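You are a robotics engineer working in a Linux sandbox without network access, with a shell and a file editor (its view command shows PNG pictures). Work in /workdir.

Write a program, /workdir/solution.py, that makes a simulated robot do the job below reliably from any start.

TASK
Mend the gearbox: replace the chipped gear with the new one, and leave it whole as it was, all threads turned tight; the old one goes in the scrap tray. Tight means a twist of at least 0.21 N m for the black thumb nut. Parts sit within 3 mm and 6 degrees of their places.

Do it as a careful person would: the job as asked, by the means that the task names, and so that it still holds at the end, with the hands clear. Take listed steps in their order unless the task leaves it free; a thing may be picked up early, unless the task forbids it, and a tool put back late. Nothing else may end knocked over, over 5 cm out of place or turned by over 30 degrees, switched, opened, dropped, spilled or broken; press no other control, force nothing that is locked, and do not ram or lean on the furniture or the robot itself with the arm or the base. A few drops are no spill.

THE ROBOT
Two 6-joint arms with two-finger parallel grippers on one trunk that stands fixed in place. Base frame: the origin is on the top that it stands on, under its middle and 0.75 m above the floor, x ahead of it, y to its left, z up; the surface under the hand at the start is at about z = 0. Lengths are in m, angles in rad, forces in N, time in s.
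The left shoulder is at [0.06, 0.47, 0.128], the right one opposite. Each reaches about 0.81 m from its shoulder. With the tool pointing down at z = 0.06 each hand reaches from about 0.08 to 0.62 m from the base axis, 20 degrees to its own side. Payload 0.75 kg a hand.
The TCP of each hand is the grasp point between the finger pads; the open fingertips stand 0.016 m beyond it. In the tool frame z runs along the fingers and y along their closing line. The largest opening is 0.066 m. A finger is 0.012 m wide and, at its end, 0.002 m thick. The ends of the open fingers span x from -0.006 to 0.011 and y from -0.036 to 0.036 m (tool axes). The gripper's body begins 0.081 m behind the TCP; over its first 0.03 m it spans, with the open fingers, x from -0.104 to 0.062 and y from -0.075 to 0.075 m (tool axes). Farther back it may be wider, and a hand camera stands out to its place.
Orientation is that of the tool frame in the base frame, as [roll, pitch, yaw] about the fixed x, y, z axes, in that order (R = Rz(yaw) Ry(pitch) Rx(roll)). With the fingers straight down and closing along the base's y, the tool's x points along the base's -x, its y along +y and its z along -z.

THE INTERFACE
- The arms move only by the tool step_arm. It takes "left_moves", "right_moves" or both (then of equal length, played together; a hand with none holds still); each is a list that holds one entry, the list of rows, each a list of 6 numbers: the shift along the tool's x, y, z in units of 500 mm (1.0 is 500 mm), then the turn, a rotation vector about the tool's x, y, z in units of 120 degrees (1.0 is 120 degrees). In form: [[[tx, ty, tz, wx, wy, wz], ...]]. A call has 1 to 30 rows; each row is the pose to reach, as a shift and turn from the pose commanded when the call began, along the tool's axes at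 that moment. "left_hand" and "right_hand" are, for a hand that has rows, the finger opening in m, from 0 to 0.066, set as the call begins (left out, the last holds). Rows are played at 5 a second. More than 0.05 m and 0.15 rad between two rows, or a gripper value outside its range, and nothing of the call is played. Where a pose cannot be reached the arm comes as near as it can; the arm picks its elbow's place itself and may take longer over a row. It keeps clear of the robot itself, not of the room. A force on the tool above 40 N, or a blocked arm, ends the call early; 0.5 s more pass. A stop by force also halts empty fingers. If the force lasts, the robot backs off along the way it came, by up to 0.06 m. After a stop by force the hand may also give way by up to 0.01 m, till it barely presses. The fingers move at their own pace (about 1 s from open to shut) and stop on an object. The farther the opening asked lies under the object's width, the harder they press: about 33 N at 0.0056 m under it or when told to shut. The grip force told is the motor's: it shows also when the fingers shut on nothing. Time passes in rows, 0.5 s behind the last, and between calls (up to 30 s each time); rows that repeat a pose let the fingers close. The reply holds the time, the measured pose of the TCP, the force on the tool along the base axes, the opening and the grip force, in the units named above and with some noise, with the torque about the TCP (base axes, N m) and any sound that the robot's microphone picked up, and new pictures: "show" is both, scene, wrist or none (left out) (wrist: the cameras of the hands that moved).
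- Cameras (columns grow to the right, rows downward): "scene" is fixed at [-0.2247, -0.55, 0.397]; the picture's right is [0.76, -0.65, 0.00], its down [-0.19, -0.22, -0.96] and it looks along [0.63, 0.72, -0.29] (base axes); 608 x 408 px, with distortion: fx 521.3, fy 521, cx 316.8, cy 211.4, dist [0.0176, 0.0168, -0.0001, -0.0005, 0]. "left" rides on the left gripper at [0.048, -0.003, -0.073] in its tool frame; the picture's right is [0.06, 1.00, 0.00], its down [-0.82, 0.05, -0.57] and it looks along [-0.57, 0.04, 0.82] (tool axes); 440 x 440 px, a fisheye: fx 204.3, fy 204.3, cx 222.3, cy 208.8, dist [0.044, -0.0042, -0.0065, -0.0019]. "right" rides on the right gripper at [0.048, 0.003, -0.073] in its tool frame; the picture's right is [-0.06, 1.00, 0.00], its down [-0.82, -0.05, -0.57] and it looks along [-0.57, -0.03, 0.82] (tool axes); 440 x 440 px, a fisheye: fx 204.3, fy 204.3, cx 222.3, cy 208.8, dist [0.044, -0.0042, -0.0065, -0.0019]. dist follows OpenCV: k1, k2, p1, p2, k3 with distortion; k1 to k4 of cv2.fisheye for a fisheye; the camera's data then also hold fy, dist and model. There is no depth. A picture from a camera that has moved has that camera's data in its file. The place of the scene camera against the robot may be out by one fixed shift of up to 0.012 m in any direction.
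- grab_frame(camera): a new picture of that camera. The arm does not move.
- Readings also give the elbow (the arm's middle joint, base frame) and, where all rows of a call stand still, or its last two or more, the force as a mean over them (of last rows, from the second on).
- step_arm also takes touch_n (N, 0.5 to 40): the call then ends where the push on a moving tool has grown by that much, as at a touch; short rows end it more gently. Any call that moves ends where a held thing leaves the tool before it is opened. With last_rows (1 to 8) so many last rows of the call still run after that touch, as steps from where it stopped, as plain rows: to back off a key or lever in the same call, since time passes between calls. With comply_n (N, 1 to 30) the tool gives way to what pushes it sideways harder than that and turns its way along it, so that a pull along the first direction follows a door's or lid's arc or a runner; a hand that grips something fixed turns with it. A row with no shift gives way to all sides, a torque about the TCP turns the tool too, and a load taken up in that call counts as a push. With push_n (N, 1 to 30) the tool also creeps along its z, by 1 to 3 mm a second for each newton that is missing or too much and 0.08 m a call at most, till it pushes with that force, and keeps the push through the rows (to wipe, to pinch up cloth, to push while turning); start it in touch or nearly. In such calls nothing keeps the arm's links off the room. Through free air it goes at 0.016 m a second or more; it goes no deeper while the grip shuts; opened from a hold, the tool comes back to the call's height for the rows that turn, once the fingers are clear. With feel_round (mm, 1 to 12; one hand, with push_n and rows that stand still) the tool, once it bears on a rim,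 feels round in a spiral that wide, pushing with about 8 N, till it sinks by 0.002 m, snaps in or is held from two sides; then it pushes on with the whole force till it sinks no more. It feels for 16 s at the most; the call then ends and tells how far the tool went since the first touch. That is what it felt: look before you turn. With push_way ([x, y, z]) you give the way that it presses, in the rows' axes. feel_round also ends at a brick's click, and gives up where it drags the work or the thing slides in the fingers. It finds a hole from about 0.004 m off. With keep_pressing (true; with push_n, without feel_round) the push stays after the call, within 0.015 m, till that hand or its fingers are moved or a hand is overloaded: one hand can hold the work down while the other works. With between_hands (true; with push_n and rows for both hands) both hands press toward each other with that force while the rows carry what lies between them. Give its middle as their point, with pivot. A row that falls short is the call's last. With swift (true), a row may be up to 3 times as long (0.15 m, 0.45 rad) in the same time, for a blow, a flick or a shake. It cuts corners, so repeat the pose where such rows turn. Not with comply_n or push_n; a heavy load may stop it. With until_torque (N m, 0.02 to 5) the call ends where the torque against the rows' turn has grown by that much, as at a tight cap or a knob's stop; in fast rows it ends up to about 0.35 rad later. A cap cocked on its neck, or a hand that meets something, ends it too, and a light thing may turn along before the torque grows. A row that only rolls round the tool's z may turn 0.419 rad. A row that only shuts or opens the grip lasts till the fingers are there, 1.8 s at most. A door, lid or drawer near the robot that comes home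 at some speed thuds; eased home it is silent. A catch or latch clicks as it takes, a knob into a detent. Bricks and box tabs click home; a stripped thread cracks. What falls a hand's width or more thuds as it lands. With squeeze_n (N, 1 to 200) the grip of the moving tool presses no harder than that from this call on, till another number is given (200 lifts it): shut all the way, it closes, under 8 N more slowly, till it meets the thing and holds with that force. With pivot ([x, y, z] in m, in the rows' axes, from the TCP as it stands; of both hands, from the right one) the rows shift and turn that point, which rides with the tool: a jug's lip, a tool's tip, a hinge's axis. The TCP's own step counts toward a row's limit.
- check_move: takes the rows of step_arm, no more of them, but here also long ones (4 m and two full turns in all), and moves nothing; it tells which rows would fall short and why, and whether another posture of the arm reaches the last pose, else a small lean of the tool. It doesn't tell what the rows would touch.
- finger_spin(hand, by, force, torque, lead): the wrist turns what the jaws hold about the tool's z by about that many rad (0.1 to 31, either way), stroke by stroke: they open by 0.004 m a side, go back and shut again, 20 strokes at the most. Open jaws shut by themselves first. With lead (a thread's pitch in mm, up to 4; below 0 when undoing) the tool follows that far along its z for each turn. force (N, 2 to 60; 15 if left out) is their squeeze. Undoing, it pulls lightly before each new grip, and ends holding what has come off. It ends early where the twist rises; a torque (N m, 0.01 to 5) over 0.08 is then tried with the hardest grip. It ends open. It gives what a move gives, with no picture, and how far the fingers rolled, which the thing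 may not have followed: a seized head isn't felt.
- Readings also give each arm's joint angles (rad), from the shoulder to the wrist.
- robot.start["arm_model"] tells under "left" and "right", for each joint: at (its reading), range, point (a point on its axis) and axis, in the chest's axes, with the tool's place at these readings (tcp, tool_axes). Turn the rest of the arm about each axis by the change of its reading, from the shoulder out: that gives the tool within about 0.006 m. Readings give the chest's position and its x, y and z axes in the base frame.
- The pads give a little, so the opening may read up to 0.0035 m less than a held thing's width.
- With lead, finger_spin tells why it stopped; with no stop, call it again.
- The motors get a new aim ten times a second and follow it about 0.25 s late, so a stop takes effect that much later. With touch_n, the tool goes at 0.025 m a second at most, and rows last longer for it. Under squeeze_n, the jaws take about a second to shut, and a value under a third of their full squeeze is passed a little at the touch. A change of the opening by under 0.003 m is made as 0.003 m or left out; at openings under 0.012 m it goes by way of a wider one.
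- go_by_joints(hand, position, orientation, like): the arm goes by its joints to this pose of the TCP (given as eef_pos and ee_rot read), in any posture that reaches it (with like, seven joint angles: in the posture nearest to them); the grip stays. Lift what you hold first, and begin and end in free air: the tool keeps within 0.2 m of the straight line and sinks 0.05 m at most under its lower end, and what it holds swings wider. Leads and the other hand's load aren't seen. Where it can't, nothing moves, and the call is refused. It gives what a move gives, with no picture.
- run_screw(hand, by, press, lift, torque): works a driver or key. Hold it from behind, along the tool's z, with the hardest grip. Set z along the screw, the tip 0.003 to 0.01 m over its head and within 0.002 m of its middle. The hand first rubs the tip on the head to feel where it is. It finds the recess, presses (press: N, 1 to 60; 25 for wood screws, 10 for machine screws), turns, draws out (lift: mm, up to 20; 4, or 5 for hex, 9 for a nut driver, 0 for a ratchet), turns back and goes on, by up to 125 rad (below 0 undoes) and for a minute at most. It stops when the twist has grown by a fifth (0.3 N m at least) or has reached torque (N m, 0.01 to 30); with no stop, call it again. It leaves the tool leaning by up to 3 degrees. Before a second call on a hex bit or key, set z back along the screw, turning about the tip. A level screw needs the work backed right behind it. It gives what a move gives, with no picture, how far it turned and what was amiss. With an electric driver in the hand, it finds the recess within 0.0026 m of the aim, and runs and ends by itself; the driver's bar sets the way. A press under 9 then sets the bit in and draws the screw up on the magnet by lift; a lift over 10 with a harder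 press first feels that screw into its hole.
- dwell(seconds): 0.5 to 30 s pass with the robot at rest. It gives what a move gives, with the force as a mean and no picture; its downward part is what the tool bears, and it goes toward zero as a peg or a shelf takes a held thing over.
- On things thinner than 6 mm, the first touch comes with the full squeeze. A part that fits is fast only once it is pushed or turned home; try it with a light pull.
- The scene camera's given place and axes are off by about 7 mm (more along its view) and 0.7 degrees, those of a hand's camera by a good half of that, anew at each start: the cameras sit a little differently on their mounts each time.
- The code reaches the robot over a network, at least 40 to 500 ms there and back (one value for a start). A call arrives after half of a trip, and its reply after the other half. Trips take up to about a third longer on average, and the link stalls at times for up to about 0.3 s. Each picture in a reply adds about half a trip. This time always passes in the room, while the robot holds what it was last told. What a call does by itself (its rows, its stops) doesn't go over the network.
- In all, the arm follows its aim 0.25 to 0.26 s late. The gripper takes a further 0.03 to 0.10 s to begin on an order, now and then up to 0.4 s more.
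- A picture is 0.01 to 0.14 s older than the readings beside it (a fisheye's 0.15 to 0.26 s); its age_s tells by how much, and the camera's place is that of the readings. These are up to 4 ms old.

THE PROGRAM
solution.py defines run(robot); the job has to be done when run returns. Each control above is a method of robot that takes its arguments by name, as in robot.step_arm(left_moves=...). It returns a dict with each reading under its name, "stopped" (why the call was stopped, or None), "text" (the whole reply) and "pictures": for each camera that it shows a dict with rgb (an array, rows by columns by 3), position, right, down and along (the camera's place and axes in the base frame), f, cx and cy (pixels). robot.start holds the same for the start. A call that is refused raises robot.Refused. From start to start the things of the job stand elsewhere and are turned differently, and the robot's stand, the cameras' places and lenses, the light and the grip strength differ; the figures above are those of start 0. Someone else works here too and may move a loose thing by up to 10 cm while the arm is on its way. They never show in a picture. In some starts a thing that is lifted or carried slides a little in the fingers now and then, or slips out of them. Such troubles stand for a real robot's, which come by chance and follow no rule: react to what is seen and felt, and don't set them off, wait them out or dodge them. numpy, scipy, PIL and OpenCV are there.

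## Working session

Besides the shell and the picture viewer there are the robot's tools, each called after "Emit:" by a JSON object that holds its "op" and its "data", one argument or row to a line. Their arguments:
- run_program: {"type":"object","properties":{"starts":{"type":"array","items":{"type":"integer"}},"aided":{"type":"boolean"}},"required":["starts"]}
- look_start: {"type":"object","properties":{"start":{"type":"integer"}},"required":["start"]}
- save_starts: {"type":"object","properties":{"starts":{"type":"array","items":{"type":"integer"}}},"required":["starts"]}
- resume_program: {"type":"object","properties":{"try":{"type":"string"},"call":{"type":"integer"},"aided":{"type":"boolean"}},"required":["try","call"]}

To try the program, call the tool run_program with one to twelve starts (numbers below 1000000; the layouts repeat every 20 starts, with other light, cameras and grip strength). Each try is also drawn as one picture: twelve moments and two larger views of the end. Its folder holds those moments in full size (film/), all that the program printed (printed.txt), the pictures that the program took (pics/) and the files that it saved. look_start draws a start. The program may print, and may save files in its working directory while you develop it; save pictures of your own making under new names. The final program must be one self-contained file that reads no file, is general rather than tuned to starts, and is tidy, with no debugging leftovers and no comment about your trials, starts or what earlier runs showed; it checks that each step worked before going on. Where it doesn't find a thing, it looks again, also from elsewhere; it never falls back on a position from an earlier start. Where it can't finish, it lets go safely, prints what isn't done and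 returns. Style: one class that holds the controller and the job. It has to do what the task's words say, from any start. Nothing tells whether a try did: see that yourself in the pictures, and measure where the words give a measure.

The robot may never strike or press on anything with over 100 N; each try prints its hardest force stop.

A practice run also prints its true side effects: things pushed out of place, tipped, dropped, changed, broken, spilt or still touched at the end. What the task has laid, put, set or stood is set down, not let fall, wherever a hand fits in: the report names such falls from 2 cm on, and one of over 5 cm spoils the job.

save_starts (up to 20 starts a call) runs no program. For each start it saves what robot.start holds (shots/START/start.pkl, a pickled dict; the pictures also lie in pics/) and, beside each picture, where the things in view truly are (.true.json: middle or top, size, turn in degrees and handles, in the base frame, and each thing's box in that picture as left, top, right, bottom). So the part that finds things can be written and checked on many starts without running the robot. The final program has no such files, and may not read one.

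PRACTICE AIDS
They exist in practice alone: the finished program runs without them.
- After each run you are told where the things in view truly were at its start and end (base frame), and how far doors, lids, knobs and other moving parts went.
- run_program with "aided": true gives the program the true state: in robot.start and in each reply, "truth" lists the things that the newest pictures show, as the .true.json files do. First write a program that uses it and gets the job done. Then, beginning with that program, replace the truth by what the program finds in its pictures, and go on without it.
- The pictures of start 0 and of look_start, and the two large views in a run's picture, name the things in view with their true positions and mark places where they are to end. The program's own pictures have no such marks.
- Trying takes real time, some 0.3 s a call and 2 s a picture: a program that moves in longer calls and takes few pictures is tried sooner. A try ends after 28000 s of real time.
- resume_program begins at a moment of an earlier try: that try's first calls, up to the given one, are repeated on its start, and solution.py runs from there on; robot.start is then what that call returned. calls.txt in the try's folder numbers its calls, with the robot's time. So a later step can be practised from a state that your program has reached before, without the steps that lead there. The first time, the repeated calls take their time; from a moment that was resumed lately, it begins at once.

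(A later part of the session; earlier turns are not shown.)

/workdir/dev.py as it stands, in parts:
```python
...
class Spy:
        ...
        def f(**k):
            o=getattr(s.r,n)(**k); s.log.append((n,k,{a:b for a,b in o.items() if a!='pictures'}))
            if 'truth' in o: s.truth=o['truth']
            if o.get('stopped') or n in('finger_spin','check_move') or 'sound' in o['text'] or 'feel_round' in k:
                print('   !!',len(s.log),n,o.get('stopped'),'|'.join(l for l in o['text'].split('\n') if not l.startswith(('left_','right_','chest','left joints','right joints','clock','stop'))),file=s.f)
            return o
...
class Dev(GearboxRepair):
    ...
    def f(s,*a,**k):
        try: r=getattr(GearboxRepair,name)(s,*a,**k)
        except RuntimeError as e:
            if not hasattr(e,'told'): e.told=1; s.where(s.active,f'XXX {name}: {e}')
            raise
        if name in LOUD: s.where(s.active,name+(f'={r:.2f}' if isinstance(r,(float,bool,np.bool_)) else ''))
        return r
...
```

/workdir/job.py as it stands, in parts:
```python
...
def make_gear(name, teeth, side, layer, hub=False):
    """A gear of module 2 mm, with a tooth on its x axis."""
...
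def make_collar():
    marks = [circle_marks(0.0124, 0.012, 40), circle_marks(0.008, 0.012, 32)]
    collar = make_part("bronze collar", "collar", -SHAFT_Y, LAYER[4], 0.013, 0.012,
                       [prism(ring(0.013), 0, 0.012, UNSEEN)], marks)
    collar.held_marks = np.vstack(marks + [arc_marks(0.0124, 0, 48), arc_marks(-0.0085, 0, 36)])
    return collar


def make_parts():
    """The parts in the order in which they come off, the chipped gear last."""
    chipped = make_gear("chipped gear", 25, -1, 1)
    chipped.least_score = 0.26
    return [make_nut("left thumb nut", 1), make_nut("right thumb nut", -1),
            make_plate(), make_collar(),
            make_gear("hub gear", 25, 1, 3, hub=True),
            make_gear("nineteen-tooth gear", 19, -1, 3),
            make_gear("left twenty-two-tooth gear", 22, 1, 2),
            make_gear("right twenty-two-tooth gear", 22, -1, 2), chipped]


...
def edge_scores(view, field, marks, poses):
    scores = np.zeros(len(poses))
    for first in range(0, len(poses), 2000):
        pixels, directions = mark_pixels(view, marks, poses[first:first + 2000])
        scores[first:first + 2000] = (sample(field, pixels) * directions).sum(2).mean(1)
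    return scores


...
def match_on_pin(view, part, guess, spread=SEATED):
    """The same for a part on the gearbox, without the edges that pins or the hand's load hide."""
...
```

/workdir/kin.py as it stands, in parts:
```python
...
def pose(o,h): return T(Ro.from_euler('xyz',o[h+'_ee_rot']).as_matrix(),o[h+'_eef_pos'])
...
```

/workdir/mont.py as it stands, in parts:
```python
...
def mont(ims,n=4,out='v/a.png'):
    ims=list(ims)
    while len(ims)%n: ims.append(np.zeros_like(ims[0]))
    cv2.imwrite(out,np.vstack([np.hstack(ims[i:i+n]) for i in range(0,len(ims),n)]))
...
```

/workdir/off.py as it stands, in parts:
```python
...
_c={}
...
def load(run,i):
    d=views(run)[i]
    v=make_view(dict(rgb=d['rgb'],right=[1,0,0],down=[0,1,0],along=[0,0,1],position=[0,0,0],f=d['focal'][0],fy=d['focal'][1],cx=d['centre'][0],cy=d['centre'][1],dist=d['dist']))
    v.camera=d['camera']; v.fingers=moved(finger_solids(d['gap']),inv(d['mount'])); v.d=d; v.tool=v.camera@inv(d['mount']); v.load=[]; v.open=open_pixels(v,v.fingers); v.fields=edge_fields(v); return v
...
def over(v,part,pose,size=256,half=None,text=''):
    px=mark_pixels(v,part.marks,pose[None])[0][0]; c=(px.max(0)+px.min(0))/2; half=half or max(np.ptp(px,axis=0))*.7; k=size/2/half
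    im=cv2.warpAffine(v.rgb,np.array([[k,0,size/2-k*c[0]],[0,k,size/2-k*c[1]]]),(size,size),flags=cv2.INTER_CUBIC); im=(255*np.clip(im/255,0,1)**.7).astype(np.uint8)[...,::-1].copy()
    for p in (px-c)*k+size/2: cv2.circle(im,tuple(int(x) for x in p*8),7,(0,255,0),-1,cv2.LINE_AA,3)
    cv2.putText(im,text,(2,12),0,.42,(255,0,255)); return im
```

```bash
cd /workdir && cat dev.py lg.sh ev.sh a49.py a50.py; grep -n "XXX" runs/045_start822/log.txt runs/045_start820/log.txt runs/045_start829/log.txt
```

```text
"""debug harness: logs calls, checkpoints state"""
import pickle,glob,os,time,traceback,job
from job import *
np.set_printoptions(precision=1,suppress=True,linewidth=200)
class Spy:
    def __init__(s,r): s.r=r; s.start=r.start; s.Refused=r.Refused; s.log=[]; s.f=open('log.txt','w',buffering=1)
    def __getattr__(s,n):
        def f(**k):
            o=getattr(s.r,n)(**k); s.log.append((n,k,{a:b for a,b in o.items() if a!='pictures'}))
            if 'truth' in o: s.truth=o['truth']
            if o.get('stopped') or n in('finger_spin','check_move') or 'sound' in o['text'] or 'feel_round' in k:
                print('   !!',len(s.log),n,o.get('stopped'),'|'.join(l for l in o['text'].split('\n') if not l.startswith(('left_','right_','chest','left joints','right joints','clock','stop'))),file=s.f)
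            return o
        return f
class Dev(GearboxRepair):
    def __init__(s,robot,state=None):
        s.views_=[]; spy=Spy(robot); s.n0=0
        if state:
            s.robot=spy; s.reply=robot.start; s.__dict__.update(pickle.load(open(state,'rb'))); s.read_joints()
            for p,f in zip(s.parts,make_parts()+[make_gear('new gear',25,-1,1),make_gear('fixed gear',19,1,1)]): vars(p).update({k:v for k,v in vars(f).items() if k not in('pose','fitted')})
        else:
            super().__init__(spy)
            if 'truth' in robot.start: s.g=np.array([t for t in robot.start['truth'] if t['name']=='end plate'][0]['centre'])*[1,1,0]; spy.truth=robot.start['truth']
    def say(s,*a): print(s.n0+len(s.robot.log),round(s.reply['clock']),*a,file=s.robot.f)
    def mark(s,name):
        d={k:v for k,v in s.__dict__.items() if k not in('robot','reply','views_') and not callable(v)}; d['n0']=s.n0+len(s.robot.log)
        pickle.dump(d,open(f"state_{d['n0']}.pkl",'wb')); s.say('=== MARK',name)
    def snap(s,arm):
        v=super().snap(arm)
        s.views_.append(dict(rgb=v.rgb.astype(np.uint8),n=s.n0+len(s.robot.log),arm=arm.name,camera=v.camera,mount=arm.mount,gap=s.gap(arm),focal=v.focal,centre=v.centre,dist=v.dist,held=arm.held and arm.held.name,grip=arm.grip,parts=[(p.name,p.pose,p.fitted) for p in s.parts],truth=s.robot.__dict__.get('truth'),stand=arm.stand,q=arm.q,g=s.__dict__.get('g')))
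        v.id=len(s.views_)-1; v.arm=arm.name
        return v
    def track_gearbox(s,view,c,r):
        fit=super().track_gearbox(view,c,r); tip=apply(inv(s.arms[view.arm].mount),[0,0,TIP])
        s.say('  sight',view.id,view.arm,round(fit.share,2),fit.count,(apply(fit.camera,tip)-apply(c,tip))*1e3)
        return fit
    def look(s,arm,*a):
        v=super().look(arm,*a); s.views_[v.id]['camera']=v.camera; return v
    def where(s,arm,tag='',goal=None):
        t=s.tool(arm); r=s.reply; h=arm.name
        s.say(tag,'tip',apply(t,[0,0,TIP])*1e3,'lean',np.degrees(t[:2,2]),'yaw',round(np.degrees(heading(t)),1),'gap',round(s.gap(arm)*1e3,1),r[h+'_grasp_force'],'F',r[h+'_wrist_force'],r[h+'_ft_torque'])
    def true(s,name):
        for t in s.robot.truth:
            if t['name']==name and 'centre' in t: s.say('     TRUE',name,(np.array(t['centre'])-s.g)*1e3,t['yaw'],t['tilt'])
    def close(s):
        pickle.dump(s.views_,open('views.pkl','wb')); pickle.dump(s.robot.log,open('log.pkl','wb'))

    def tr(s,part,pose):
        nm='black thumb nut' if 'nut' in part.name else part.name.replace('left ','').replace('right ','')
        c=apply(pose,[0,0,.0125 if 'hub' in nm else part.height/2])
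        T=[t for t in s.robot.__dict__.get('truth') or [] if t['name']==nm and 'centre' in t]
        if not T or 'g' not in s.__dict__: return ''
        t=min(T,key=lambda t:norm(np.array(t['centre'])-s.g-c))
        return f"err {(c-np.array(t['centre'])+s.g)*1e3} tilt {t['tilt']} yaw {t['yaw']}"
    def carry_out(s,step,part):
        s.mark(f'{step.__name__} {part.name}'); return super().carry_out(step,part)
    def go(s,first=0,last=99):
        for k,(step,part) in enumerate(s.steps()):
            if first<=k<=last: s.k=k; s.carry_out(step,part)
def _wrap(name):
    def f(s,*a,**k):
        try: r=getattr(GearboxRepair,name)(s,*a,**k)
        except RuntimeError as e:
            if not hasattr(e,'told'): e.told=1; s.where(s.active,f'XXX {name}: {e}')
            raise
        if name in LOUD: s.where(s.active,name+(f'={r:.2f}' if isinstance(r,(float,bool,np.bool_)) else ''))
        return r
    f.__name__=name; setattr(Dev,name,f)
LOUD={'lower_onto','sink','stroke','tighten'}
for _n in LOUD|{'take_off','put_on','scrap','recover'}: _wrap(_n)
_match=job.match; CUR=[]
def _m(view,part,guess,*sp,**k):
    f=_match(view,part,guess,*sp,**k)
    if CUR and (norm((view.camera-guess)[:3,3])<.2 or f.score>.3):
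        s=CUR[0]; a=s.arms[view.arm]; g=inv(s.tool(a))@f.pose
        s.say('  match',view.id,part.name[:12],'%.2f'%f.score,'at',f.pose[:3,3]*1e3,'d',(f.pose-guess)[:3,3]*1e3,'tilt',np.degrees(f.pose[:2,2]),'yaw %.1f'%np.degrees(yaw_of(f.pose)),*(('grip',g[:3,3]*1e3) if a.held is part else ()),s.tr(part,f.pose))
    return f
job.match=_m
def session(robot,body,state=None):
    if isinstance(state,dict): n=int(os.getcwd().split('start')[-1].split('_')[0]); state='/workdir/runs/%s_start%d/state_%d.pkl'%(state[n][0],n,state[n][1])
    s=Dev(robot,state); CUR[:]=[s]; s.start_no=int(os.getcwd().split('start')[-1].split('_')[0])
    try: body(s)
    except Exception: s.say(traceback.format_exc()); print('EXC',traceback.format_exc()[-150:])
    finally: s.mark('end'); s.close()
_side=job.match_on_side
def _s(view,part,spot):
    f=_side(view,part,spot)
    if CUR and f.score>.3: s=CUR[0]; s.say('  side',view.id,part.name[:12],'%.2f'%f.score,'at',f.pose[:3,3]*1e3,'axis',f.pose[:3,2],s.tr(part,f.pose))
    return f
job.match_on_side=_s
sed 's/  */ /g; s/\[ /[/g; s/ \]/]/g' $(ls -d /workdir/runs/$1* | head -1)/log.txt | cut -c1-${2:-170}
for d in $(ls -d /workdir/runs/$1*); do echo "== $(basename $d) $(tail -1 $d/log.txt | cut -c1-12) sinkfail $(grep -c 'sink=0' $d/log.txt) tight $(grep tighten= $d/log.txt | sed 's/.*tighten=\([01]\).*, \(.*\)]/\1:\2/' | tr '\n' ' ')"; sed 's/  */ /g; s/\[ /[/g' $d/log.txt | grep -E "XXX|!!|Error|File" | grep -v "torque grew" | sed 's/; the commanded.*//; s/(the readings.*//' | cut -c1-${2:-130}; done
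"""views of the pins with a part truly present (topmost) or absent (next to go on)"""
from off import *
import off
P={p.name:p for p in make_parts()+[make_gear('new gear',25,-1,1)]}
out=[]
for d in sorted(glob.glob('runs/0*_start*/views.pkl')):
    run=d.split('/')[1]
    if int(run[:3]) not in (15,16,17,21,23,39,45): continue
    for i,x in enumerate(views(run)):
        tool=x['camera']@inv(x['mount'])
        if x['held'] or x['n']<95 or x.get('g') is None: continue
        st={n:(pose,f) for n,pose,f in x['parts']}; cases=[]
        on=lambda n: st[n][0] is not None and norm((st[n][0]-P[n].seat)[:2,3])<.006
        for n,p in P.items():
            if norm((tool-p.seat)[:2,3])>.05: continue
            if any(on(m) and q.seat[2,3]>p.seat[2,3]+.002 and ('plate' in (p.sort,q.sort) or q.seat[1,3]==p.seat[1,3]) for m,q in P.items()): continue
            if n=='chipped gear' and on('new gear') or n=='new gear' and on('chipped gear'): continue
            if st[n][1]: cases.append((n,1))
            elif st[n][0] is not None and st[n][0][2,3]<.02: cases.append((n,0))
            else:
                c=apply(p.seat,[0,0,.0125 if 'hub' in n else p.height/2]); t=truth(Record(d=x),n,c)
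                if t is not None and (norm(t['c']-c)<.002 or norm((t['c']-c)[:2])>.02 and 'twenty' not in n): cases.append((n,int(norm(t['c']-c)<.002)))
        if cases: out.append(dict(x,run=run,i=i,cases=cases))
    off._c.clear()
pickle.dump(out,open('pins.pkl','wb')); print(len(out),sum(len(x['cases']) for x in out))
from off import *
import off
from multiprocessing import Pool
H=pickle.load(open('pins.pkl','rb')); off._c['H']=H
P={p.name:p for p in make_parts()+[make_gear('new gear',25,-1,1)]}
def one(i):
    v=load('H',i); o=[]
    for n,there in H[i]['cases']:
        p=P[n]; d=norm(v.camera[:3,3]-apply(p.seat,[0,0,p.height]))
        if d>.11: o.append((i,n,there,d,norm((v.tool-p.seat)[:2,3]),match_on_pin(v,p,p.seat).score/p.least_score))
    return o
if __name__=='__main__':
    with Pool(2) as pool: R=sum(pool.map(one,range(len(H)),10),[])
    pickle.dump(R,open('pins_res.pkl','wb'))
    np.set_printoptions(precision=2)
    for n in P:
        for far in (0,1):
            a,b=(np.sort([r[5] for r in R if r[1]==n and r[2]==t and (r[3]>.155)==far and (r[4]<.02 or not t)]) for t in (1,0))
            if len(a)+len(b): print(n[:16].ljust(16),('near','far ')[far],'there',len(a),a[:3],'absent',len(b),b[-3:])
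runs/045_start822/log.txt:77:185 436 XXX stroke: the fingers missed the right thumb nut tip [-19.4 -99.9 120.4] lean [-3.2 -3.2] yaw 25.0 gap 0.0 23.4 F [-6.2, -6.7, -0.5] [-0.26, 0.1, 0.01]
runs/045_start822/log.txt:330:637 1393 XXX put_on: the end plate slipped out of the fingers tip [-54.6 283.5 135.2] lean [ 0.3 -0.1] yaw -89.9 gap 0.0 26.0 F [2.6, -0.3, 2.3] [0.06, 0.25, -0.01]
runs/045_start822/log.txt:346:656 1431 XXX put_on: the end plate slipped out of the fingers tip [-56.8 277.  126.7] lean [ 0.3 -0.2] yaw -80.9 gap 0.0 25.4 F [1.7, -1.4, 2.3] [0.12, 0.23, 0.05]
runs/045_start822/log.txt:358:672 1465 XXX put_on: the end plate slipped out of the fingers tip [-63.9 277.1  31.6] lean [ 0.7 -0.3] yaw -81.3 gap 0.0 25.4 F [1.3, -0.1, 1.3] [0.06, 0.17, 0.03]
runs/045_start822/log.txt:437:835 1863 XXX lower_onto: the fingers do not get down round the right thumb nut tip [  0.9 -91.8 120.3] lean [-0.  -0.1] yaw 90.0 gap 43.0 0.0 F [1.2, 4.0, 4.8] [-0.29, 0.07, 0.02]
runs/045_start820/log.txt:153:310 646 XXX take_off: the left twenty-two-tooth gear slipped out of the fingers tip [ 0.  20.5 88.5] lean [0.1 0.2] yaw -89.8 gap 14.8 32.5 F [-0.4, 1.3, -0.3] [-0.26, 0.28, -0.07]
runs/045_start820/log.txt:350:439 1050 XXX recover: the left twenty-two-tooth gear is nowhere to be seen tip [ -64.8 -129.9   51.3] lean [14.2  9.9] yaw 17.3 gap 66.1 0.0 F [5.9, 12.6, -0.3] [-0.26, 0.17, -0.08]
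runs/045_start820/log.txt:405:477 1141 XXX take_off: the right twenty-two-tooth gear slipped out of the fingers tip [  0.1 -23.  102. ] lean [-0.5  0.3] yaw -82.6 gap 14.8 32.9 F [4.7, -4.3, 4.2] [0.17, 0.46, -0.03]
runs/045_start820/log.txt:609:613 1569 XXX recover: the right twenty-two-tooth gear is nowhere to be seen tip [-56.  116.8  54.5] lean [14.1 -4.4] yaw -53.5 gap 66.1 0.1 F [1.9, -0.9, 4.4] [0.15, 0.22, 0.08]
runs/045_start820/log.txt:760:750 1877 XXX put_on: the right twenty-two-tooth gear does not show in its seat tip [  1.1 -23.7 111.1] lean [ 2. -1.] yaw -82.4 gap 66.1 0.1 F [-0.8, 0.7, -5.9] [-0.14, -0.18, 0.0]
runs/045_start820/log.txt:966:890 2310 XXX recover: the right twenty-two-tooth gear is nowhere to be seen tip [ -67.2 -128.7   51.1] lean [16.2 12.3] yaw 60.1 gap 66.1 0.0 F [4.2, 11.8, -2.5] [-0.29, 0.09, -0.11]
runs/045_start820/log.txt:1164:1017 2708 XXX recover: the right twenty-two-tooth gear is nowhere to be seen tip [-37.1 180.6  53.3] lean [-14.    9.1] yaw -15.3 gap 66.1 0.1 F [-6.4, 3.1, 1.3] [0.14, 0.16, -0.02]
runs/045_start820/log.txt:1369:1160 3162 XXX recover: the right twenty-two-tooth gear is nowhere to be seen tip [-181.9   34.3   46. ] lean [-13.4   3.1] yaw -76.6 gap 66.1 0.0 F [0.2, -1.5, 3.9] [0.2, 0.09, -0.05]
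runs/045_start820/log.txt:1575:1299 3576 XXX recover: the fingers missed the right twenty-two-tooth gear tip [-29.1 208.1  21.1] lean [  4.2 -16.9] yaw -75.2 gap 0.0 26.0 F [-0.1, 0.1, 2.1] [-0.04, -0.05, 0.05]
runs/045_start820/log.txt:1666:1431 3914 XXX recover: the right twenty-two-tooth gear is nowhere to be seen tip [-202.9   39.4   48.7] lean [22.  -0.9] yaw -53.6 gap 66.1 0.0 F [0.5, -1.0, 5.2] [0.22, 0.0, 0.11]
runs/045_start829/log.txt:216:429 826 XXX put_on: the right twenty-two-tooth gear does not show in its seat tip [  2.9 -23.6 107.9] lean [ 0.1 -0.6] yaw -97.2 gap 66.1 0.1 F [1.1, -2.5, -4.4] [-0.25, -0.21, 0.01]
```

```bash
cd /workdir && ./lg.sh 045_start822 200 | sed -n '52,100p'; echo ......; ./lg.sh 045_start822 200 | sed -n '425,460p'
```

```text
136 298 match 32 left thumb n 0.67 at [-2. 93.2 150.5] d [-0.1 -0.5 0.5] tilt [0.4 -0.3] yaw 0.6 err [0.1 0.2 -0.3] tilt 1 yaw -6.0
136 298 match 32 left thumb n 0.67 at [-2.1 93.1 150.8] d [-0.3 -0.6 0.7] tilt [1.2 -0.3] yaw 0.6 err [0. 0.1 -0.] tilt 1 yaw -6.0
140 312 sight 33 left 0.96 213 [-1.2 0.1 -0.9]
140 312 match 33 left thumb n 0.77 at [-112.5 16. 46.3] d [0.1 -0.1 0.2] tilt [0.3 0.5] yaw 151.7 err [-0.5 0. 0.5] tilt 1 yaw 140.0
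140 312 match 33 left thumb n 0.77 at [-112.6 15.9 46.3] d [0.1 -0.1 0.2] tilt [0.4 0.8] yaw 151.7 err [-0.5 0. 0.5] tilt 1 yaw 140.0
143 321 sink=0.00 tip [-112.8 15.1 -0.3] lean [-0.2 -0.6] yaw -150.1 gap 26.2 33.1 F [-0.9, -0.4, 9.4] [0.2, -0.01, 0.01]
149 329 sight 34 left 0.96 208 [-0.2 0.1 -0.8]
149 329 match 34 left thumb n 0.88 at [-112.2 15.2 -0.7] d [-0.1 -0.6 -0.7] tilt [-0. -0.] yaw 151.8 err [-0.2 0.2 -1.5] tilt 0 yaw 140.0
149 329 match 34 left thumb n 0.89 at [-112.3 15.3 -1.2] d [-0.3 -0.4 -2.5] tilt [0.1 -0.9] yaw 151.8 err [-0.3 0.2 -2.] tilt 0 yaw 140.0
149 329 === MARK take_off right thumb nut
154 345 sight 35 right 0.99 451 [0.2 0.3 -0.1]
154 345 match 35 right thumb 0.73 at [-0. -91.8 110.8] d [-0. 0.2 -0.2] tilt [0.1 0.2] yaw -0.0 err [-0. 0.2 0.] tilt 0 yaw -90.0
157 350 lower_onto tip [0. -91.5 115.8] lean [-0. 0.1] yaw 90.0 gap 43.0 0.2 F [1.4, 2.8, 2.0] [-0.08, 0.02, 0.0]
161 358 stroke tip [-0.3 -91.8 115.6] lean [-0.2 0.] yaw 173.1 gap 26.2 33.3 F [-1.1, -1.8, 3.5] [0.28, 0.03, -0.04]
163 365 stroke tip [-0.9 -91.8 116.1] lean [-0.3 -0.] yaw 173.6 gap 26.2 33.1 F [0.9, 3.0, 6.5] [0.27, -0.09, -0.03]
165 372 stroke tip [-0.3 -91.7 116.1] lean [-0.2 0.] yaw 173.5 gap 26.9 33.3 F [-0.1, 0.4, 4.4] [0.16, -0.1, -0.05]
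167 379 stroke tip [-0.7 -91.5 116.5] lean [-0.2 0.] yaw 173.6 gap 26.9 33.0 F [-0.6, -1.1, 4.8] [0.24, -0.13, -0.05]
169 386 stroke tip [0.1 -91.9 116.2] lean [-0.2 0.1] yaw 173.5 gap 26.2 33.2 F [-0.4, -0.1, 4.0] [-0.11, 0.06, -0.04]
171 392 stroke tip [-0.7 -91.6 116.8] lean [-0.2 0.] yaw 173.7 gap 26.2 32.8 F [-0.1, 0.8, 8.0] [0.22, -0.09, -0.05]
173 400 stroke tip [-0.6 -91.5 116.5] lean [-0.3 0.] yaw 173.6 gap 26.6 32.7 F [0.3, 1.1, 7.2] [0.27, -0.1, -0.07]
175 407 stroke tip [0.2 -91.8 115.9] lean [-0.2 -0.] yaw 173.7 gap 26.9 33.4 F [0.1, 4.0, 5.8] [-0.11, -0.04, -0.06]
177 414 stroke tip [-0.1 -91.7 116.5] lean [-0.3 0.] yaw 173.5 gap 26.6 33.3 F [-1.0, -0.2, 4.6] [0.05, -0.08, -0.06]
179 421 stroke tip [-0.4 -91.5 116.6] lean [-0.3 0.1] yaw 173.7 gap 26.2 33.0 F [1.0, 2.6, 6.6] [-0.13, 0.1, 0.0]
183 430 stroke tip [-0.8 -92. 119.9] lean [-0.4 -0.2] yaw 173.6 gap 26.2 32.7 F [-5.4, -8.1, -3.2] [0.26, -0.13, -0.02]
 !! 185 step_arm stopped in row 7 (right hand): the force on the tool passed its limit at 48 N (the readings are from after the stop); the commanded pose is now the measured one 
185 436 XXX stroke: the fingers missed the right thumb nut tip [-19.4 -99.9 120.4] lean [-3.2 -3.2] yaw 25.0 gap 0.0 23.4 F [-6.2, -6.7, -0.5] [-0.26, 0.1, 0.01]
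190 444 sight 36 right 0.96 304 [0.9 0.9 -0.1]
190 444 match 36 right thumb 0.58 at [1.1 -90. 112.8] d [1.1 2. 1.8] tilt [-0.5 -0.8] yaw -0.0 err [1.1 1.9 -6.] tilt 0 yaw 89.0
190 444 match 36 right thumb 0.71 at [-0.4 -91.9 117.6] d [-0.4 0.1 6.6] tilt [1. 1.] yaw 0.0 err [-0.2 0.2 -1.2] tilt 0 yaw 89.0
190 444 match 36 right thumb 0.68 at [0.3 -91. 115.7] d [0.3 1. 1.7] tilt [-0. -0.2] yaw -0.0 err [0.3 1. -3.1] tilt 0 yaw 89.0
190 444 match 36 right thumb 0.73 at [-1. -92.9 119.3] d [-1. -0.9 5.3] tilt [2.6 2.4] yaw 0.0 err [-0.7 -0.6 0.4] tilt 0 yaw 89.0
190 444 match 36 right thumb 0.71 at [-0.1 -91.7 117.6] d [-0.1 0.3 0.6] tilt [0.1 0.1] yaw 0.0 err [-0.1 0.3 -1.2] tilt 0 yaw 89.0
190 444 match 36 right thumb 0.73 at [-1.4 -93.4 120.1] d [-1.4 -1.4 3.1] tilt [3.2 3.6] yaw -0.0 err [-1. -1. 1.3] tilt 0 yaw 89.0
190 444 match 36 right thumb 0.72 at [-0.7 -92.7 119.7] d [-0.7 -0.7 -0.3] tilt [0.1 0.1] yaw 0.0 err [-0.7 -0.6 0.9] tilt 0 yaw 89.0
190 444 match 36 right thumb 0.73 at [-1.5 -93.5 120.4] d [-1.5 -1.5 0.4] tilt [3.5 3.5] yaw -0.0 err [-1.1 -1.1 1.6] tilt 0 yaw 89.0
193 450 sight 37 right 0.99 399 [-0.2 1.4 0.1]
193 450 match 37 right thumb 0.70 at [0.2 -91.9 118.3] d [0.2 0.1 0.7] tilt [-0. 0.1] yaw 0.0 err [0.2 0.1 -0.5] tilt 0 yaw 89.0
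193 450 match 37 right thumb 0.74 at [-0.2 -94.9 122.5] d [0.2 -3. 4.9] tilt [-0.2 7.3] yaw -0.1 err [-0.2 -2. 3.7] tilt 0 yaw 89.0
196 456 lower_onto tip [0.4 -92.4 120.9] lean [0.2 0.] yaw 90.0 gap 43.0 0.1 F [9.8, 17.6, 3.2] [-0.2, 0.16, 0.0]
201 465 stroke tip [-0. -91.7 115.1] lean [0.5 0.6] yaw 173.4 gap 26.2 32.6 F [3.3, 5.9, 0.5] [0.13, 0.01, -0.01]
203 472 stroke tip [-0.1 -91.8 115.5] lean [0.5 0.6] yaw 173.7 gap 26.2 33.1 F [4.0, 6.2, -0.3] [-0.18, 0.12, -0.03]
205 479 stroke tip [-0.2 -91.7 115.9] lean [0.6 0.8] yaw 173.6 gap 26.6 32.7 F [5.0, 7.5, 0.7] [-0.14, 0.03, 0.02]
207 486 stroke tip [0.5 -91.9 116.3] lean [0.6 0.9] yaw 173.8 gap 26.9 32.9 F [4.3, 8.1, 0.1] [-0.19, 0.11, 0.02]
209 494 stroke tip [0.7 -92. 117.7] lean [0.7 1.] yaw 173.4 gap 26.2 32.8 F [1.8, 2.9, 0.4] [-0.03, 0.1, -0.05]
211 501 stroke tip [0.1 -91.3 118.5] lean [0.7 1.2] yaw 174.1 gap 26.2 33.0 F [6.3, 12.3, 4.9] [-0.26, 0.06, 0.01]
216 511 stroke tip [-0.7 -91.2 115.1] lean [0.9 1.2] yaw 174.5 gap 26.6 33.0 F [2.0, 4.1, 2.4] [0.13, -0.01, 0.02]
219 519 stroke tip [1.1 -91.6 116.3] lean [1.2 1.3] yaw 173.8 gap 26.6 33.1 F [-0.8, -1.8, -0.1] [-0.21, 0.17, -0.04]
225 530 stroke tip [0. -91.8 116.8] lean [-1.1 -0.6] yaw 174.7 gap 26.6 32.7 F [-7.3, -13.0, 0.2] [0.04, 0.0, 0.01]
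227 538 stroke tip [0.8 -91.8 116.1] lean [-1.2 -0.7] yaw 173.2 gap 26.2 32.9 F [-1.2, -3.5, 0.0] [-0.2, 0.09, 0.0]
......
807 1798 stroke tip [-1. 91.7 113.5] lean [-0.6 -0.2] yaw -159.8 gap 26.2 18.9 F [-3.2, 3.3, -0.2] [-0.07, -0.07, 0.02]
809 1806 stroke tip [-0.9 91.6 113.3] lean [-0.6 -0.2] yaw -160.1 gap 26.6 19.1 F [-4.7, 4.4, 0.0] [-0.17, -0.13, 0.04]
811 1813 stroke tip [-0.7 91.4 112.8] lean [-0.6 -0.2] yaw -160.2 gap 26.9 17.5 F [-2.0, 2.0, -0.4] [-0.13, -0.08, 0.08]
813 1822 stroke tip [-0.8 91.5 112.7] lean [-0.6 -0.2] yaw -160.5 gap 26.9 18.2 F [-3.9, 0.6, 0.8] [0.03, -0.11, 0.04]
 !! 815 step_arm stopped in row 4 (left hand): the torque grew by the amount asked; the commanded pose is now the measured one 
815 1827 stroke tip [1. 92.5 113.2] lean [-0.3 0.] yaw 34.5 gap 26.9 17.6 F [-1.2, 3.1, 0.3] [-0.3, -0.1, -0.13]
819 1833 tighten=1.00 tip [0.3 92.4 113.2] lean [-0.6 -0.1] yaw 52.1 gap 26.9 33.0 F [-0.4, 0.2, 2.5] [0.14, 0.11, 0.4]
824 1840 sight 121 left 0.94 294 [0.1 0.6 0.4]
824 1840 match 121 left thumb n 0.62 at [-0.1 91.9 111.] d [-0.1 -0.1 0.] tilt [0.2 0.2] yaw -0.0 err [-0.1 -0.1 0.2] tilt 0 yaw -11.0
824 1840 === MARK retighten right thumb nut
828 1852 sight 122 right 0.99 450 [-0.1 0.3 -0.1]
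828 1852 match 122 right thumb 0.72 at [0.1 -92.3 112.] d [-0.4 -0.2 0.1] tilt [0.1 0.4] yaw -0.0 err [0.1 -0.2 1.2] tilt 0 yaw 153.0
835 1863 XXX lower_onto: the fingers do not get down round the right thumb nut tip [0.9 -91.8 120.3] lean [-0. -0.1] yaw 90.0 gap 43.0 0.0 F [1.2, 4.0, 4.8] [-0.29, 0.07, 0.02]
840 1870 sight 123 right 0.97 349 [0.9 -0.1 0.2]
840 1870 match 123 right thumb 0.70 at [-0.5 -91.7 110.8] d [-0.5 0.3 -0.2] tilt [0.2 0.3] yaw 0.0 err [-0.5 0.4 0.] tilt 0 yaw 153.0
840 1870 match 123 right thumb 0.72 at [-1.4 -93.1 112.6] d [-1.4 -1.1 1.6] tilt [2.2 4.] yaw 0.0 err [-1.1 -0.6 1.7] tilt 0 yaw 153.0
840 1870 match 123 right thumb 0.69 at [-1. -92.4 112.8] d [-1. -0.4 -1.2] tilt [0.2 0.4] yaw -0.0 err [-1. -0.4 2.] tilt 0 yaw 153.0
840 1870 match 123 right thumb 0.72 at [-1.7 -93.6 113.5] d [-1.7 -1.6 -0.5] tilt [2.8 4.8] yaw 0.0 err [-1.4 -1. 2.6] tilt 0 yaw 153.0
840 1870 match 123 right thumb 0.67 at [-1.6 -93.4 115.3] d [-1.6 -1.4 -1.7] tilt [0.2 0.3] yaw -0.0 err [-1.6 -1.4 4.5] tilt 0 yaw 153.0
840 1870 match 123 right thumb 0.73 at [-2. -93.9 114.1] d [-2. -1.9 -2.9] tilt [3.4 5.1] yaw 0.0 err [-1.5 -1.3 3.2] tilt 0 yaw 153.0
840 1870 match 123 right thumb 0.47 at [-1.8 -93.9 118.2] d [-1.8 -1.9 -1.8] tilt [0.1 0.5] yaw -0.0 err [-1.8 -1.8 7.4] tilt 0 yaw 153.0
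840 1870 match 123 right thumb 0.73 at [-2.2 -94.4 114.9] d [-2.2 -2.4 -5.1] tilt [3.8 6.] yaw 0.0 err [-1.8 -1.6 4.] tilt 0 yaw 153.0
843 1876 sight 124 right 1.0 447 [-0.1 0.1 -0.3]
843 1876 match 124 right thumb 0.72 at [0.1 -91.8 111.3] d [0.7 -0.1 0.5] tilt [0.2 0.5] yaw -0.0 err [0.2 0.3 0.5] tilt 0 yaw 153.0
846 1882 lower_onto tip [-0.7 -91.8 115.3] lean [-0.2 -0.7] yaw 90.0 gap 43.0 0.1 F [8.2, 16.1, 2.6] [-0.26, 0.12, -0.02]
854 1893 tighten=1.00 tip [-1.1 -91.2 115.4] lean [0.1 -0.3] yaw 160.0 gap 26.2 32.7 F [3.7, 6.2, -0.6] [0.06, 0.01, 0.49]
859 1900 sight 125 right 0.99 351 [-0.5 -0.2 -0.4]
859 1900 === MARK retighten left thumb nut
863 1912 sight 126 left 0.94 479 [0. -0.7 -0.1]
863 1912 match 126 left thumb n 0.71 at [-0.3 91.8 110.3] d [-0.1 -0.1 -0.7] tilt [0.4 0.1] yaw 0.0 err [-0.2 -0.2 -0.5] tilt 0 yaw -11.0
867 1919 lower_onto tip [-0.8 91.6 113.8] lean [-0.7 -0.1] yaw -90.1 gap 43.7 0.1 F [-0.8, 0.6, 1.6] [-0.21, -0.26, -0.01]
879 1937 tighten=1.00 tip [-1.2 91. 113.1] lean [-0.5 0.1] yaw 27.3 gap 26.2 32.5 F [-1.1, -0.4, 5.5] [0.23, 0.07, 0.48]
884 1944 sight 127 left 0.99 314 [0.5 0.7 0.7]
885 1949 === MARK end
```

```bash
cd /workdir && cat calls.py off.py mont.py; python3 calls.py 045_start822 150 186 | cut -c1-220
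```

```text
"""calls.py run a b [statefile]: per-call point positions"""
import sys
from dev import *
d=sorted(glob.glob('runs/'+sys.argv[1]+('' if 'start' in sys.argv[1] else '*')))[0]; a,b=int(sys.argv[2]),int(sys.argv[3]); L=pickle.load(open(d+'/log.pkl','rb')); V=pickle.load(open(d+'/views.pkl','rb'))
S=sorted((pickle.load(open(f,'rb')) for f in glob.glob(d+'/state_*')),key=lambda s:s['n0']); n0=S[-1]['n0']-len(L); st=[s for s in S if s['n0']>=b][0]
for i in range(a,b+1):
    n,k,r=L[i-1-n0]
    if n!='step_arm': continue
    h='left' if 'left_moves' in k else 'right'; arm=st['arms'][h]; q=np.array(r[h+'_joint angles'])[JOINTS]
    q=(q+joints_for(arm,frame(r[h+'_eef_pos'],Rotation.from_euler('xyz',r[h+'_ee_rot']).as_matrix()),q))/2; t=chain(arm,q,arm.errors)[0]
    v=[v for v in V if v['n']<=i][-1:]; p=v[0]['grip'][:3,3] if v and v[0]['held'] else [0,0,TIP]
    rows=np.array(k[h+'_moves'][0]); last=rows[-1]*np.repeat([500,2094],3)
    print(' '.join(' '.join(map(str,(i,len(rows),last,{a:b for a,b in k.items() if 'moves' not in a and a!='push_way'} or '','->',apply(t,p)*1e3,'dq',np.rint((q-q0)*1e3).astype(int) if 'q0' in dir() else '','F',r[h+'_wrist_force'],r[h+'_ft_torque'][2],round(r[h+'_finger_gap']*1e3,1)))).replace('[ ','[').split())); q0=q
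"""offline helpers"""
from dev import *
from mont import mont
_c={}
def views(run):
    if run not in _c: _c[run]=pickle.load(open(sorted(glob.glob('/workdir/runs/'+run+('' if 'start' in run else '*')))[0]+'/views.pkl','rb'))
    return _c[run]
def load(run,i):
    d=views(run)[i]
    v=make_view(dict(rgb=d['rgb'],right=[1,0,0],down=[0,1,0],along=[0,0,1],position=[0,0,0],f=d['focal'][0],fy=d['focal'][1],cx=d['centre'][0],cy=d['centre'][1],dist=d['dist']))
    v.camera=d['camera']; v.fingers=moved(finger_solids(d['gap']),inv(d['mount'])); v.d=d; v.tool=v.camera@inv(d['mount']); v.load=[]; v.open=open_pixels(v,v.fingers); v.fields=edge_fields(v); return v
def rect(v,pose,half=.032,n=384):
    g=(np.arange(n)-(n-1)/2)*2*half/n; P=np.dstack([*np.meshgrid(g,-g),np.zeros((n,n))])
    im=cv2.remap(v.rgb,project(v,apply(inv(v.camera)@pose,P)).astype(np.float32),None,cv2.INTER_CUBIC)
    return (255*np.clip(im/255,0,1)**.6).astype(np.uint8)[...,::-1].copy()
def truth(v,name,near=None,g=None):
    nm='black thumb nut' if 'nut' in name else name.replace('left ','').replace('right ',''); g=v.d.get('g') if g is None else g
    c=[t for t in v.d['truth'] or [] if t['name']==nm and 'centre' in t]
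    if not c: return None
    t=dict(min(c,key=lambda t:0 if near is None else norm(np.array(t['centre'])-g-near))); t['c']=np.array(t['centre'])-g; return t
def over(v,part,pose,size=256,half=None,text=''):
    px=mark_pixels(v,part.marks,pose[None])[0][0]; c=(px.max(0)+px.min(0))/2; half=half or max(np.ptp(px,axis=0))*.7; k=size/2/half
    im=cv2.warpAffine(v.rgb,np.array([[k,0,size/2-k*c[0]],[0,k,size/2-k*c[1]]]),(size,size),flags=cv2.INTER_CUBIC); im=(255*np.clip(im/255,0,1)**.7).astype(np.uint8)[...,::-1].copy()
    for p in (px-c)*k+size/2: cv2.circle(im,tuple(int(x) for x in p*8),7,(0,255,0),-1,cv2.LINE_AA,3)
    cv2.putText(im,text,(2,12),0,.42,(255,0,255)); return im
import cv2,numpy as np,sys,glob
def mont(ims,n=4,out='v/a.png'):
    ims=list(ims)
    while len(ims)%n: ims.append(np.zeros_like(ims[0]))
    cv2.imwrite(out,np.vstack([np.hstack(ims[i:i+n]) for i in range(0,len(ims),n)]))
if __name__=='__main__': mont([cv2.imread(f) for f in sys.argv[1:]])
150 30 [ 220.2 -280.6 -188.2 8.9 46.7 -2073. ] -> [-47.1 364.9 228.8] dq F [0.8, 0.0, -6.4] 0.0 66.1
151 3 [ 2.4 16.4 0.5 -11.4 37.5 -102.2] -> [-42.2 380.3 232.4] dq [-57 15 -22 -24 14 44] F [-5.4, -0.5, -6.8] 0.01 66.1
152 21 [-219.9 361.7 106.1 -18.2 76.2 -1035.8] {'right_hand': 0.066} -> [-2.8 -89.1 138.2] dq [ 961 1136 -1051 41 -28 -63] F [-8.6, -16.7, -5.4] -0.05 66.1
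155 1 [ 6.9 -3.5 -8.9 26.5 -46. 10.2] {'right_hand': 0.0434} -> [-0.1 -91.6 130.7] dq [-6 -22 63 -2 -58 -7] F [9.3, 17.9, 3.9] 0.01 43.0
156 3 [-1. 2. 8.9 7.7 -8.2 6.8] -> [-0.1 -91.6 122.9] dq [ 3 -12 46 -6 -47 12] F [10.0, 16.8, 1.7] 0.0 43.0
157 3 [ 0.1 -1.5 22.7 -18.3 27.9 -7. ] -> [ 0. -91.5 115.8] dq [-2 0 24 4 -27 -5] F [1.4, 2.8, 2.0] 0.0 43.0
158 1 [0. 0. -3. 0. 0. 0.] -> [-0.9 -93.3 115.7] dq [0 0 0 0 9 0] F [-6.3, -13.1, -4.9] -0.01 43.0
159 8 [ 0. 0. 0. 0. 0. 2339.4] {'right_hand': 0.038400000000000004} -> [-0.9 -93.2 116.7] dq [ -1 0 -4 4 3 2318] F [-2.0, -2.5, 0.8] 0.01 38.1
160 1 [0. 0. 2.7 0. 0. 0. ] -> [-0.2 -91.8 115.4] dq [ 0 0 4 1 -12 10] F [3.2, 7.3, 3.9] 0.03 38.1
161 12 [ 0. 0. 0. 0. 0. -3799.3] {'squeeze_n': 200, 'right_hand': 0.0} -> [-0.3 -91.8 115.6] dq [ 1 0 -1 -3 0 -3781] F [-1.1, -1.8, 3.5] -0.04 26.2
162 11 [ 0. 0. 0. 0. 0. 3791.7] {'right_hand': 0.038400000000000004} -> [-0.3 -92.5 115.8] dq [ -1 0 -1 1 5 3764] F [0.3, 0.3, 1.0] -0.01 38.1
163 12 [ 0. 0. 0. 0. 0. -3799.3] {'squeeze_n': 200, 'right_hand': 0.0} -> [-0.8 -91.7 116.1] dq [ 1 0 -1 0 -1 -3771] F [0.9, 3.0, 6.5] -0.03 26.2
164 11 [ 0. 0. 0. 0. 0. 3798.6] {'right_hand': 0.038400000000000004} -> [-0.4 -91.7 115.9] dq [ -1 0 1 1 -2 3772] F [0.3, 2.0, 3.0] 0.01 38.5
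165 12 [ 0. 0. 0. 0. 0. -3799.3] {'squeeze_n': 200, 'right_hand': 0.0} -> [-0.3 -91.7 116.1] dq [ 0 0 -1 -2 0 -3772] F [-0.1, 0.4, 4.4] -0.05 26.9
166 11 [ 0. 0. 0. 0. 0. 3798.7] {'right_hand': 0.038400000000000004} -> [ 0. -91.4 116. ] dq [ -1 0 0 2 -2 3774] F [-1.3, -0.4, 1.5] 0.04 38.8
167 12 [ 0. 0. 0. 0. 0. -3799.3] {'squeeze_n': 200, 'right_hand': 0.0} -> [-0.7 -91.5 116.5] dq [ 2 0 -2 -2 3 -3775] F [-0.6, -1.1, 4.8] -0.05 26.9
168 11 [ 0. 0. 0. 0. 0. 3799.2] {'right_hand': 0.038400000000000004} -> [-0.1 -91.7 115.9] dq [ -1 0 2 0 -2 3770] F [0.2, 0.8, 0.4] 0.03 38.8
169 12 [ 0. 0. 0. 0. 0. -3799.3] {'squeeze_n': 200, 'right_hand': 0.0} -> [ 0.1 -91.8 116.1] dq [ -1 -1 0 -1 0 -3769] F [-0.4, -0.1, 4.0] -0.04 26.2
170 11 [ 0. 0. 0. 0. 0. 3798.2] {'right_hand': 0.038400000000000004} -> [-0.1 -92.3 116.2] dq [ 0 1 -2 1 5 3770] F [-1.8, -3.7, 0.1] 0.01 38.1
171 12 [ 0. 0. 0. 0. 0. -3799.3] {'squeeze_n': 200, 'right_hand': 0.0} -> [-0.7 -91.6 116.7] dq [ 2 -1 0 0 -2 -3772] F [-0.1, 0.8, 8.0] -0.05 26.2
172 12 [ 0. 0. 0. 0. 0. 3799.7] {'right_hand': 0.038400000000000004} -> [ 0.7 -92.2 116.1] dq [ -3 0 2 0 -2 3772] F [-1.0, -1.8, 0.6] 0.03 38.1
173 12 [ 0. 0. 0. 0. 0. -3799.3] {'squeeze_n': 200, 'right_hand': 0.0} -> [-0.6 -91.5 116.4] dq [ 2 1 -3 0 3 -3772] F [0.3, 1.1, 7.2] -0.07 26.6
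174 12 [ 0. 0. 0. 0. 0. 3799.6] {'right_hand': 0.038400000000000004} -> [-0.5 -92.4 115.2] dq [ 0 1 3 -2 1 3776] F [-6.4, -12.6, -3.6] 0.02 38.5
175 12 [ 0. 0. 0. 0. 0. -3799.3] {'squeeze_n': 200, 'right_hand': 0.0} -> [ 0.2 -91.8 115.8] dq [ -1 0 -3 0 -2 -3778] F [0.1, 4.0, 5.8] -0.06 26.9
176 12 [ 0. 0. 0. 0. 0. 3801.5] {'right_hand': 0.038400000000000004} -> [ 0.4 -92. 115.7] dq [ 0 0 0 -1 1 3784] F [-4.8, -8.0, -2.1] 0.05 38.8
177 12 [ 0. 0. 0. 0. 0. -3799.3] {'squeeze_n': 200, 'right_hand': 0.0} -> [-0.1 -91.6 116.4] dq [ 0 -1 -1 2 0 -3780] F [-1.0, -0.2, 4.6] -0.06 26.6
178 11 [ 0. 0. 0. 0. 0. 3798.1] {'right_hand': 0.038400000000000004} -> [ 0.4 -92. 115.8] dq [ 0 1 0 -2 1 3773] F [0.8, 0.7, 1.5] -0.02 38.5
179 12 [ 0. 0. 0. 0. 0. -3799.3] {'squeeze_n': 200, 'right_hand': 0.0} -> [-0.4 -91.5 116.6] dq [ 0 -2 1 3 -2 -3777] F [1.0, 2.6, 6.6] 0.0 26.2
180 12 [ 0. 0. 0. 0. 0. 3801.5] {'right_hand': 0.038400000000000004} -> [ 0.5 -92.4 115. ] dq [ 0 0 5 -4 -3 3780] F [-3.9, -7.4, -2.3] -0.01 38.1
181 1 [0. 0. -2.7 0. 0. 0. ] -> [-0.6 -92.3 114.9] dq [0 0 0 5 2 7] F [-4.3, -7.5, -2.9] 0.02 38.1
182 1 [0. 0. -2.8 0. 0. 0. ] -> [-0.9 -92.9 117. ] dq [0 0 -7 0 11 0] F [-6.5, -12.3, -5.0] 0.03 38.1
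183 12 [ 0. 0. 0. 0. 0. -3799.3] {'squeeze_n': 200, 'right_hand': 0.0} -> [-0.8 -92. 119.9] dq [ 1 1 -11 -2 8 -3784] F [-5.4, -8.1, -3.2] -0.02 26.2
184 11 [ 0. 0. 0. 0. 0. 3798.4] {'right_hand': 0.038400000000000004} -> [-0.8 -92.6 119.9] dq [ -1 0 -1 2 4 3775] F [-6.5, -10.6, -3.4] 0.01 38.1
185 12 [ 0. 0. 0. 0. 0. -3799.3] {'squeeze_n': 200, 'right_hand': 0.0} -> [-19.4 -99.9 120.4] dq [ 18 -4 7 21 63 -1166] F [-6.2, -6.7, -0.5] 0.01 0.0
186 1 [0. 0. 0. 0. 0. 0.] {'squeeze_n': 200, 'right_hand': 0.0414} -> [-16.3 -97.7 120.1] dq [-2 0 -1 -4 -15 4] F [-1.9, -4.9, -0.7] 0.02 41.6
```

```bash
cd /workdir && cat > a51.py <<'E'
from off import *
import off
H=pickle.load(open('pins.pkl','rb')); off._c['H']=H; R=pickle.load(open('pins_res.pkl','rb'))
P={p.name:p for p in make_parts()+[make_gear('new gear',25,-1,1)]}
p=P['bronze collar']; ims=[]
A=sorted([r for r in R if r[1]==p.name and not r[2]],key=lambda r:-r[5]); B=sorted([r for r in R if r[1]==p.name and r[2]],key=lambda r:r[5])
f19=lambda r: dict((n,f) for n,_,f in H[r[0]]['parts'])
A2=[r for r in A if f19(r)['nineteen-tooth gear']]
print(len(A),len(A2),len(B))
for r in A[:4]+A2[:4]+B[:4]:
    v=load('H',r[0]); f=match_on_pin(v,p,p.seat)
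    rim=edge_scores(v,v.fields[1],p.marks[:40],f.pose[None])[0]
    print(H[r[0]]['run'],H[r[0]]['i'],r[2],'d %.3f off %.3f score %.2f rim %.2f'%(r[3],r[4],r[5],rim/p.least_score),f19(r)['nineteen-tooth gear'],f19(r)['hub gear'])
    ims.append(over(v,p,f.pose,256,50,'%d %.2f'%(r[2],r[5])))
mont(ims)
E
python3 a51.py; python3 calls.py 045_start822 829 836 | cut -c1-200
```

```text
401 158 106
017_start208 55 0 d 0.119 off 0.003 score 1.36 rim 0.97 True False
045_start824 92 0 d 0.120 off 0.006 score 1.22 rim 0.92 False False
021_start500 52 0 d 0.114 off 0.004 score 1.22 rim 0.97 True False
016_start106 56 0 d 0.125 off 0.005 score 1.13 rim 0.89 True False
017_start208 55 0 d 0.119 off 0.003 score 1.36 rim 0.97 True False
021_start500 52 0 d 0.114 off 0.004 score 1.22 rim 0.97 True False
016_start106 56 0 d 0.125 off 0.005 score 1.13 rim 0.89 True False
017_start208 53 0 d 0.115 off 0.003 score 1.06 rim 0.78 True False
045_start820 46 1 d 0.135 off 0.003 score 0.82 rim 0.87 True True
017_start204 43 1 d 0.116 off 0.003 score 1.03 rim 0.94 True True
016_start111 101 1 d 0.131 off 0.001 score 1.03 rim 0.94 True True
016_start111 44 1 d 0.124 off 0.003 score 1.07 rim 0.91 True True
829 1 [ 6.1 0.1 -8.5 35.6 -43.7 11.1] {'right_hand': 0.0434} -> [ 0.2 -91.6 132.7] dq F [9.9, 17.9, 3.9] 0.02 43.0
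830 3 [0.9 -1.4 10.4 -2.3 -2.7 -4.6] -> [-0.4 -92.3 122.4] dq [ 0 -4 41 0 -38 -8] F [8.9, 17.1, 2.7] -0.03 43.0
831 3 [-0.3 -0.4 5.4 -0.6 -3.2 12. ] -> [ 0. -92. 118.7] dq [-1 -1 14 0 -17 3] F [7.5, 14.8, 2.5] 0.04 43.0
832 2 [-1. -0.6 -8.2 0.7 -5.4 2.7] -> [-0. -92.8 122.1] dq [-2 0 -12 4 16 6] F [-1.4, -1.0, -6.9] 0.03 43.0
833 2 [ 0.1 1.8 8.4 2.3 4.7 -14.5] -> [ 0.4 -92. 119.4] dq [ 0 -1 11 0 -17 -4] F [8.5, 15.0, 3.1] -0.03 43.0
834 1 [-1.7 -0.6 7.8 -9.6 26.1 -1.5] -> [-0.8 -93. 120.5] dq [3 0 -3 -4 10 -2] F [-6.2, -11.3, -5.7] -0.04 43.0
835 2 [1.4 -2.3 7.6 -5.4 3. 13.3] -> [ 1. -91.8 120.3] dq [-4 0 0 4 -9 0] F [1.2, 4.0, 4.8] 0.02 43.0
836 1 [0. 0. 0. 0. 0. 0.] {'squeeze_n': 200, 'right_hand': 0.043} -> [ 1. -91.9 119.7] dq [0 0 2 0 -2 0] F [1.4, 3.1, 5.0] 0.01 43.0
```

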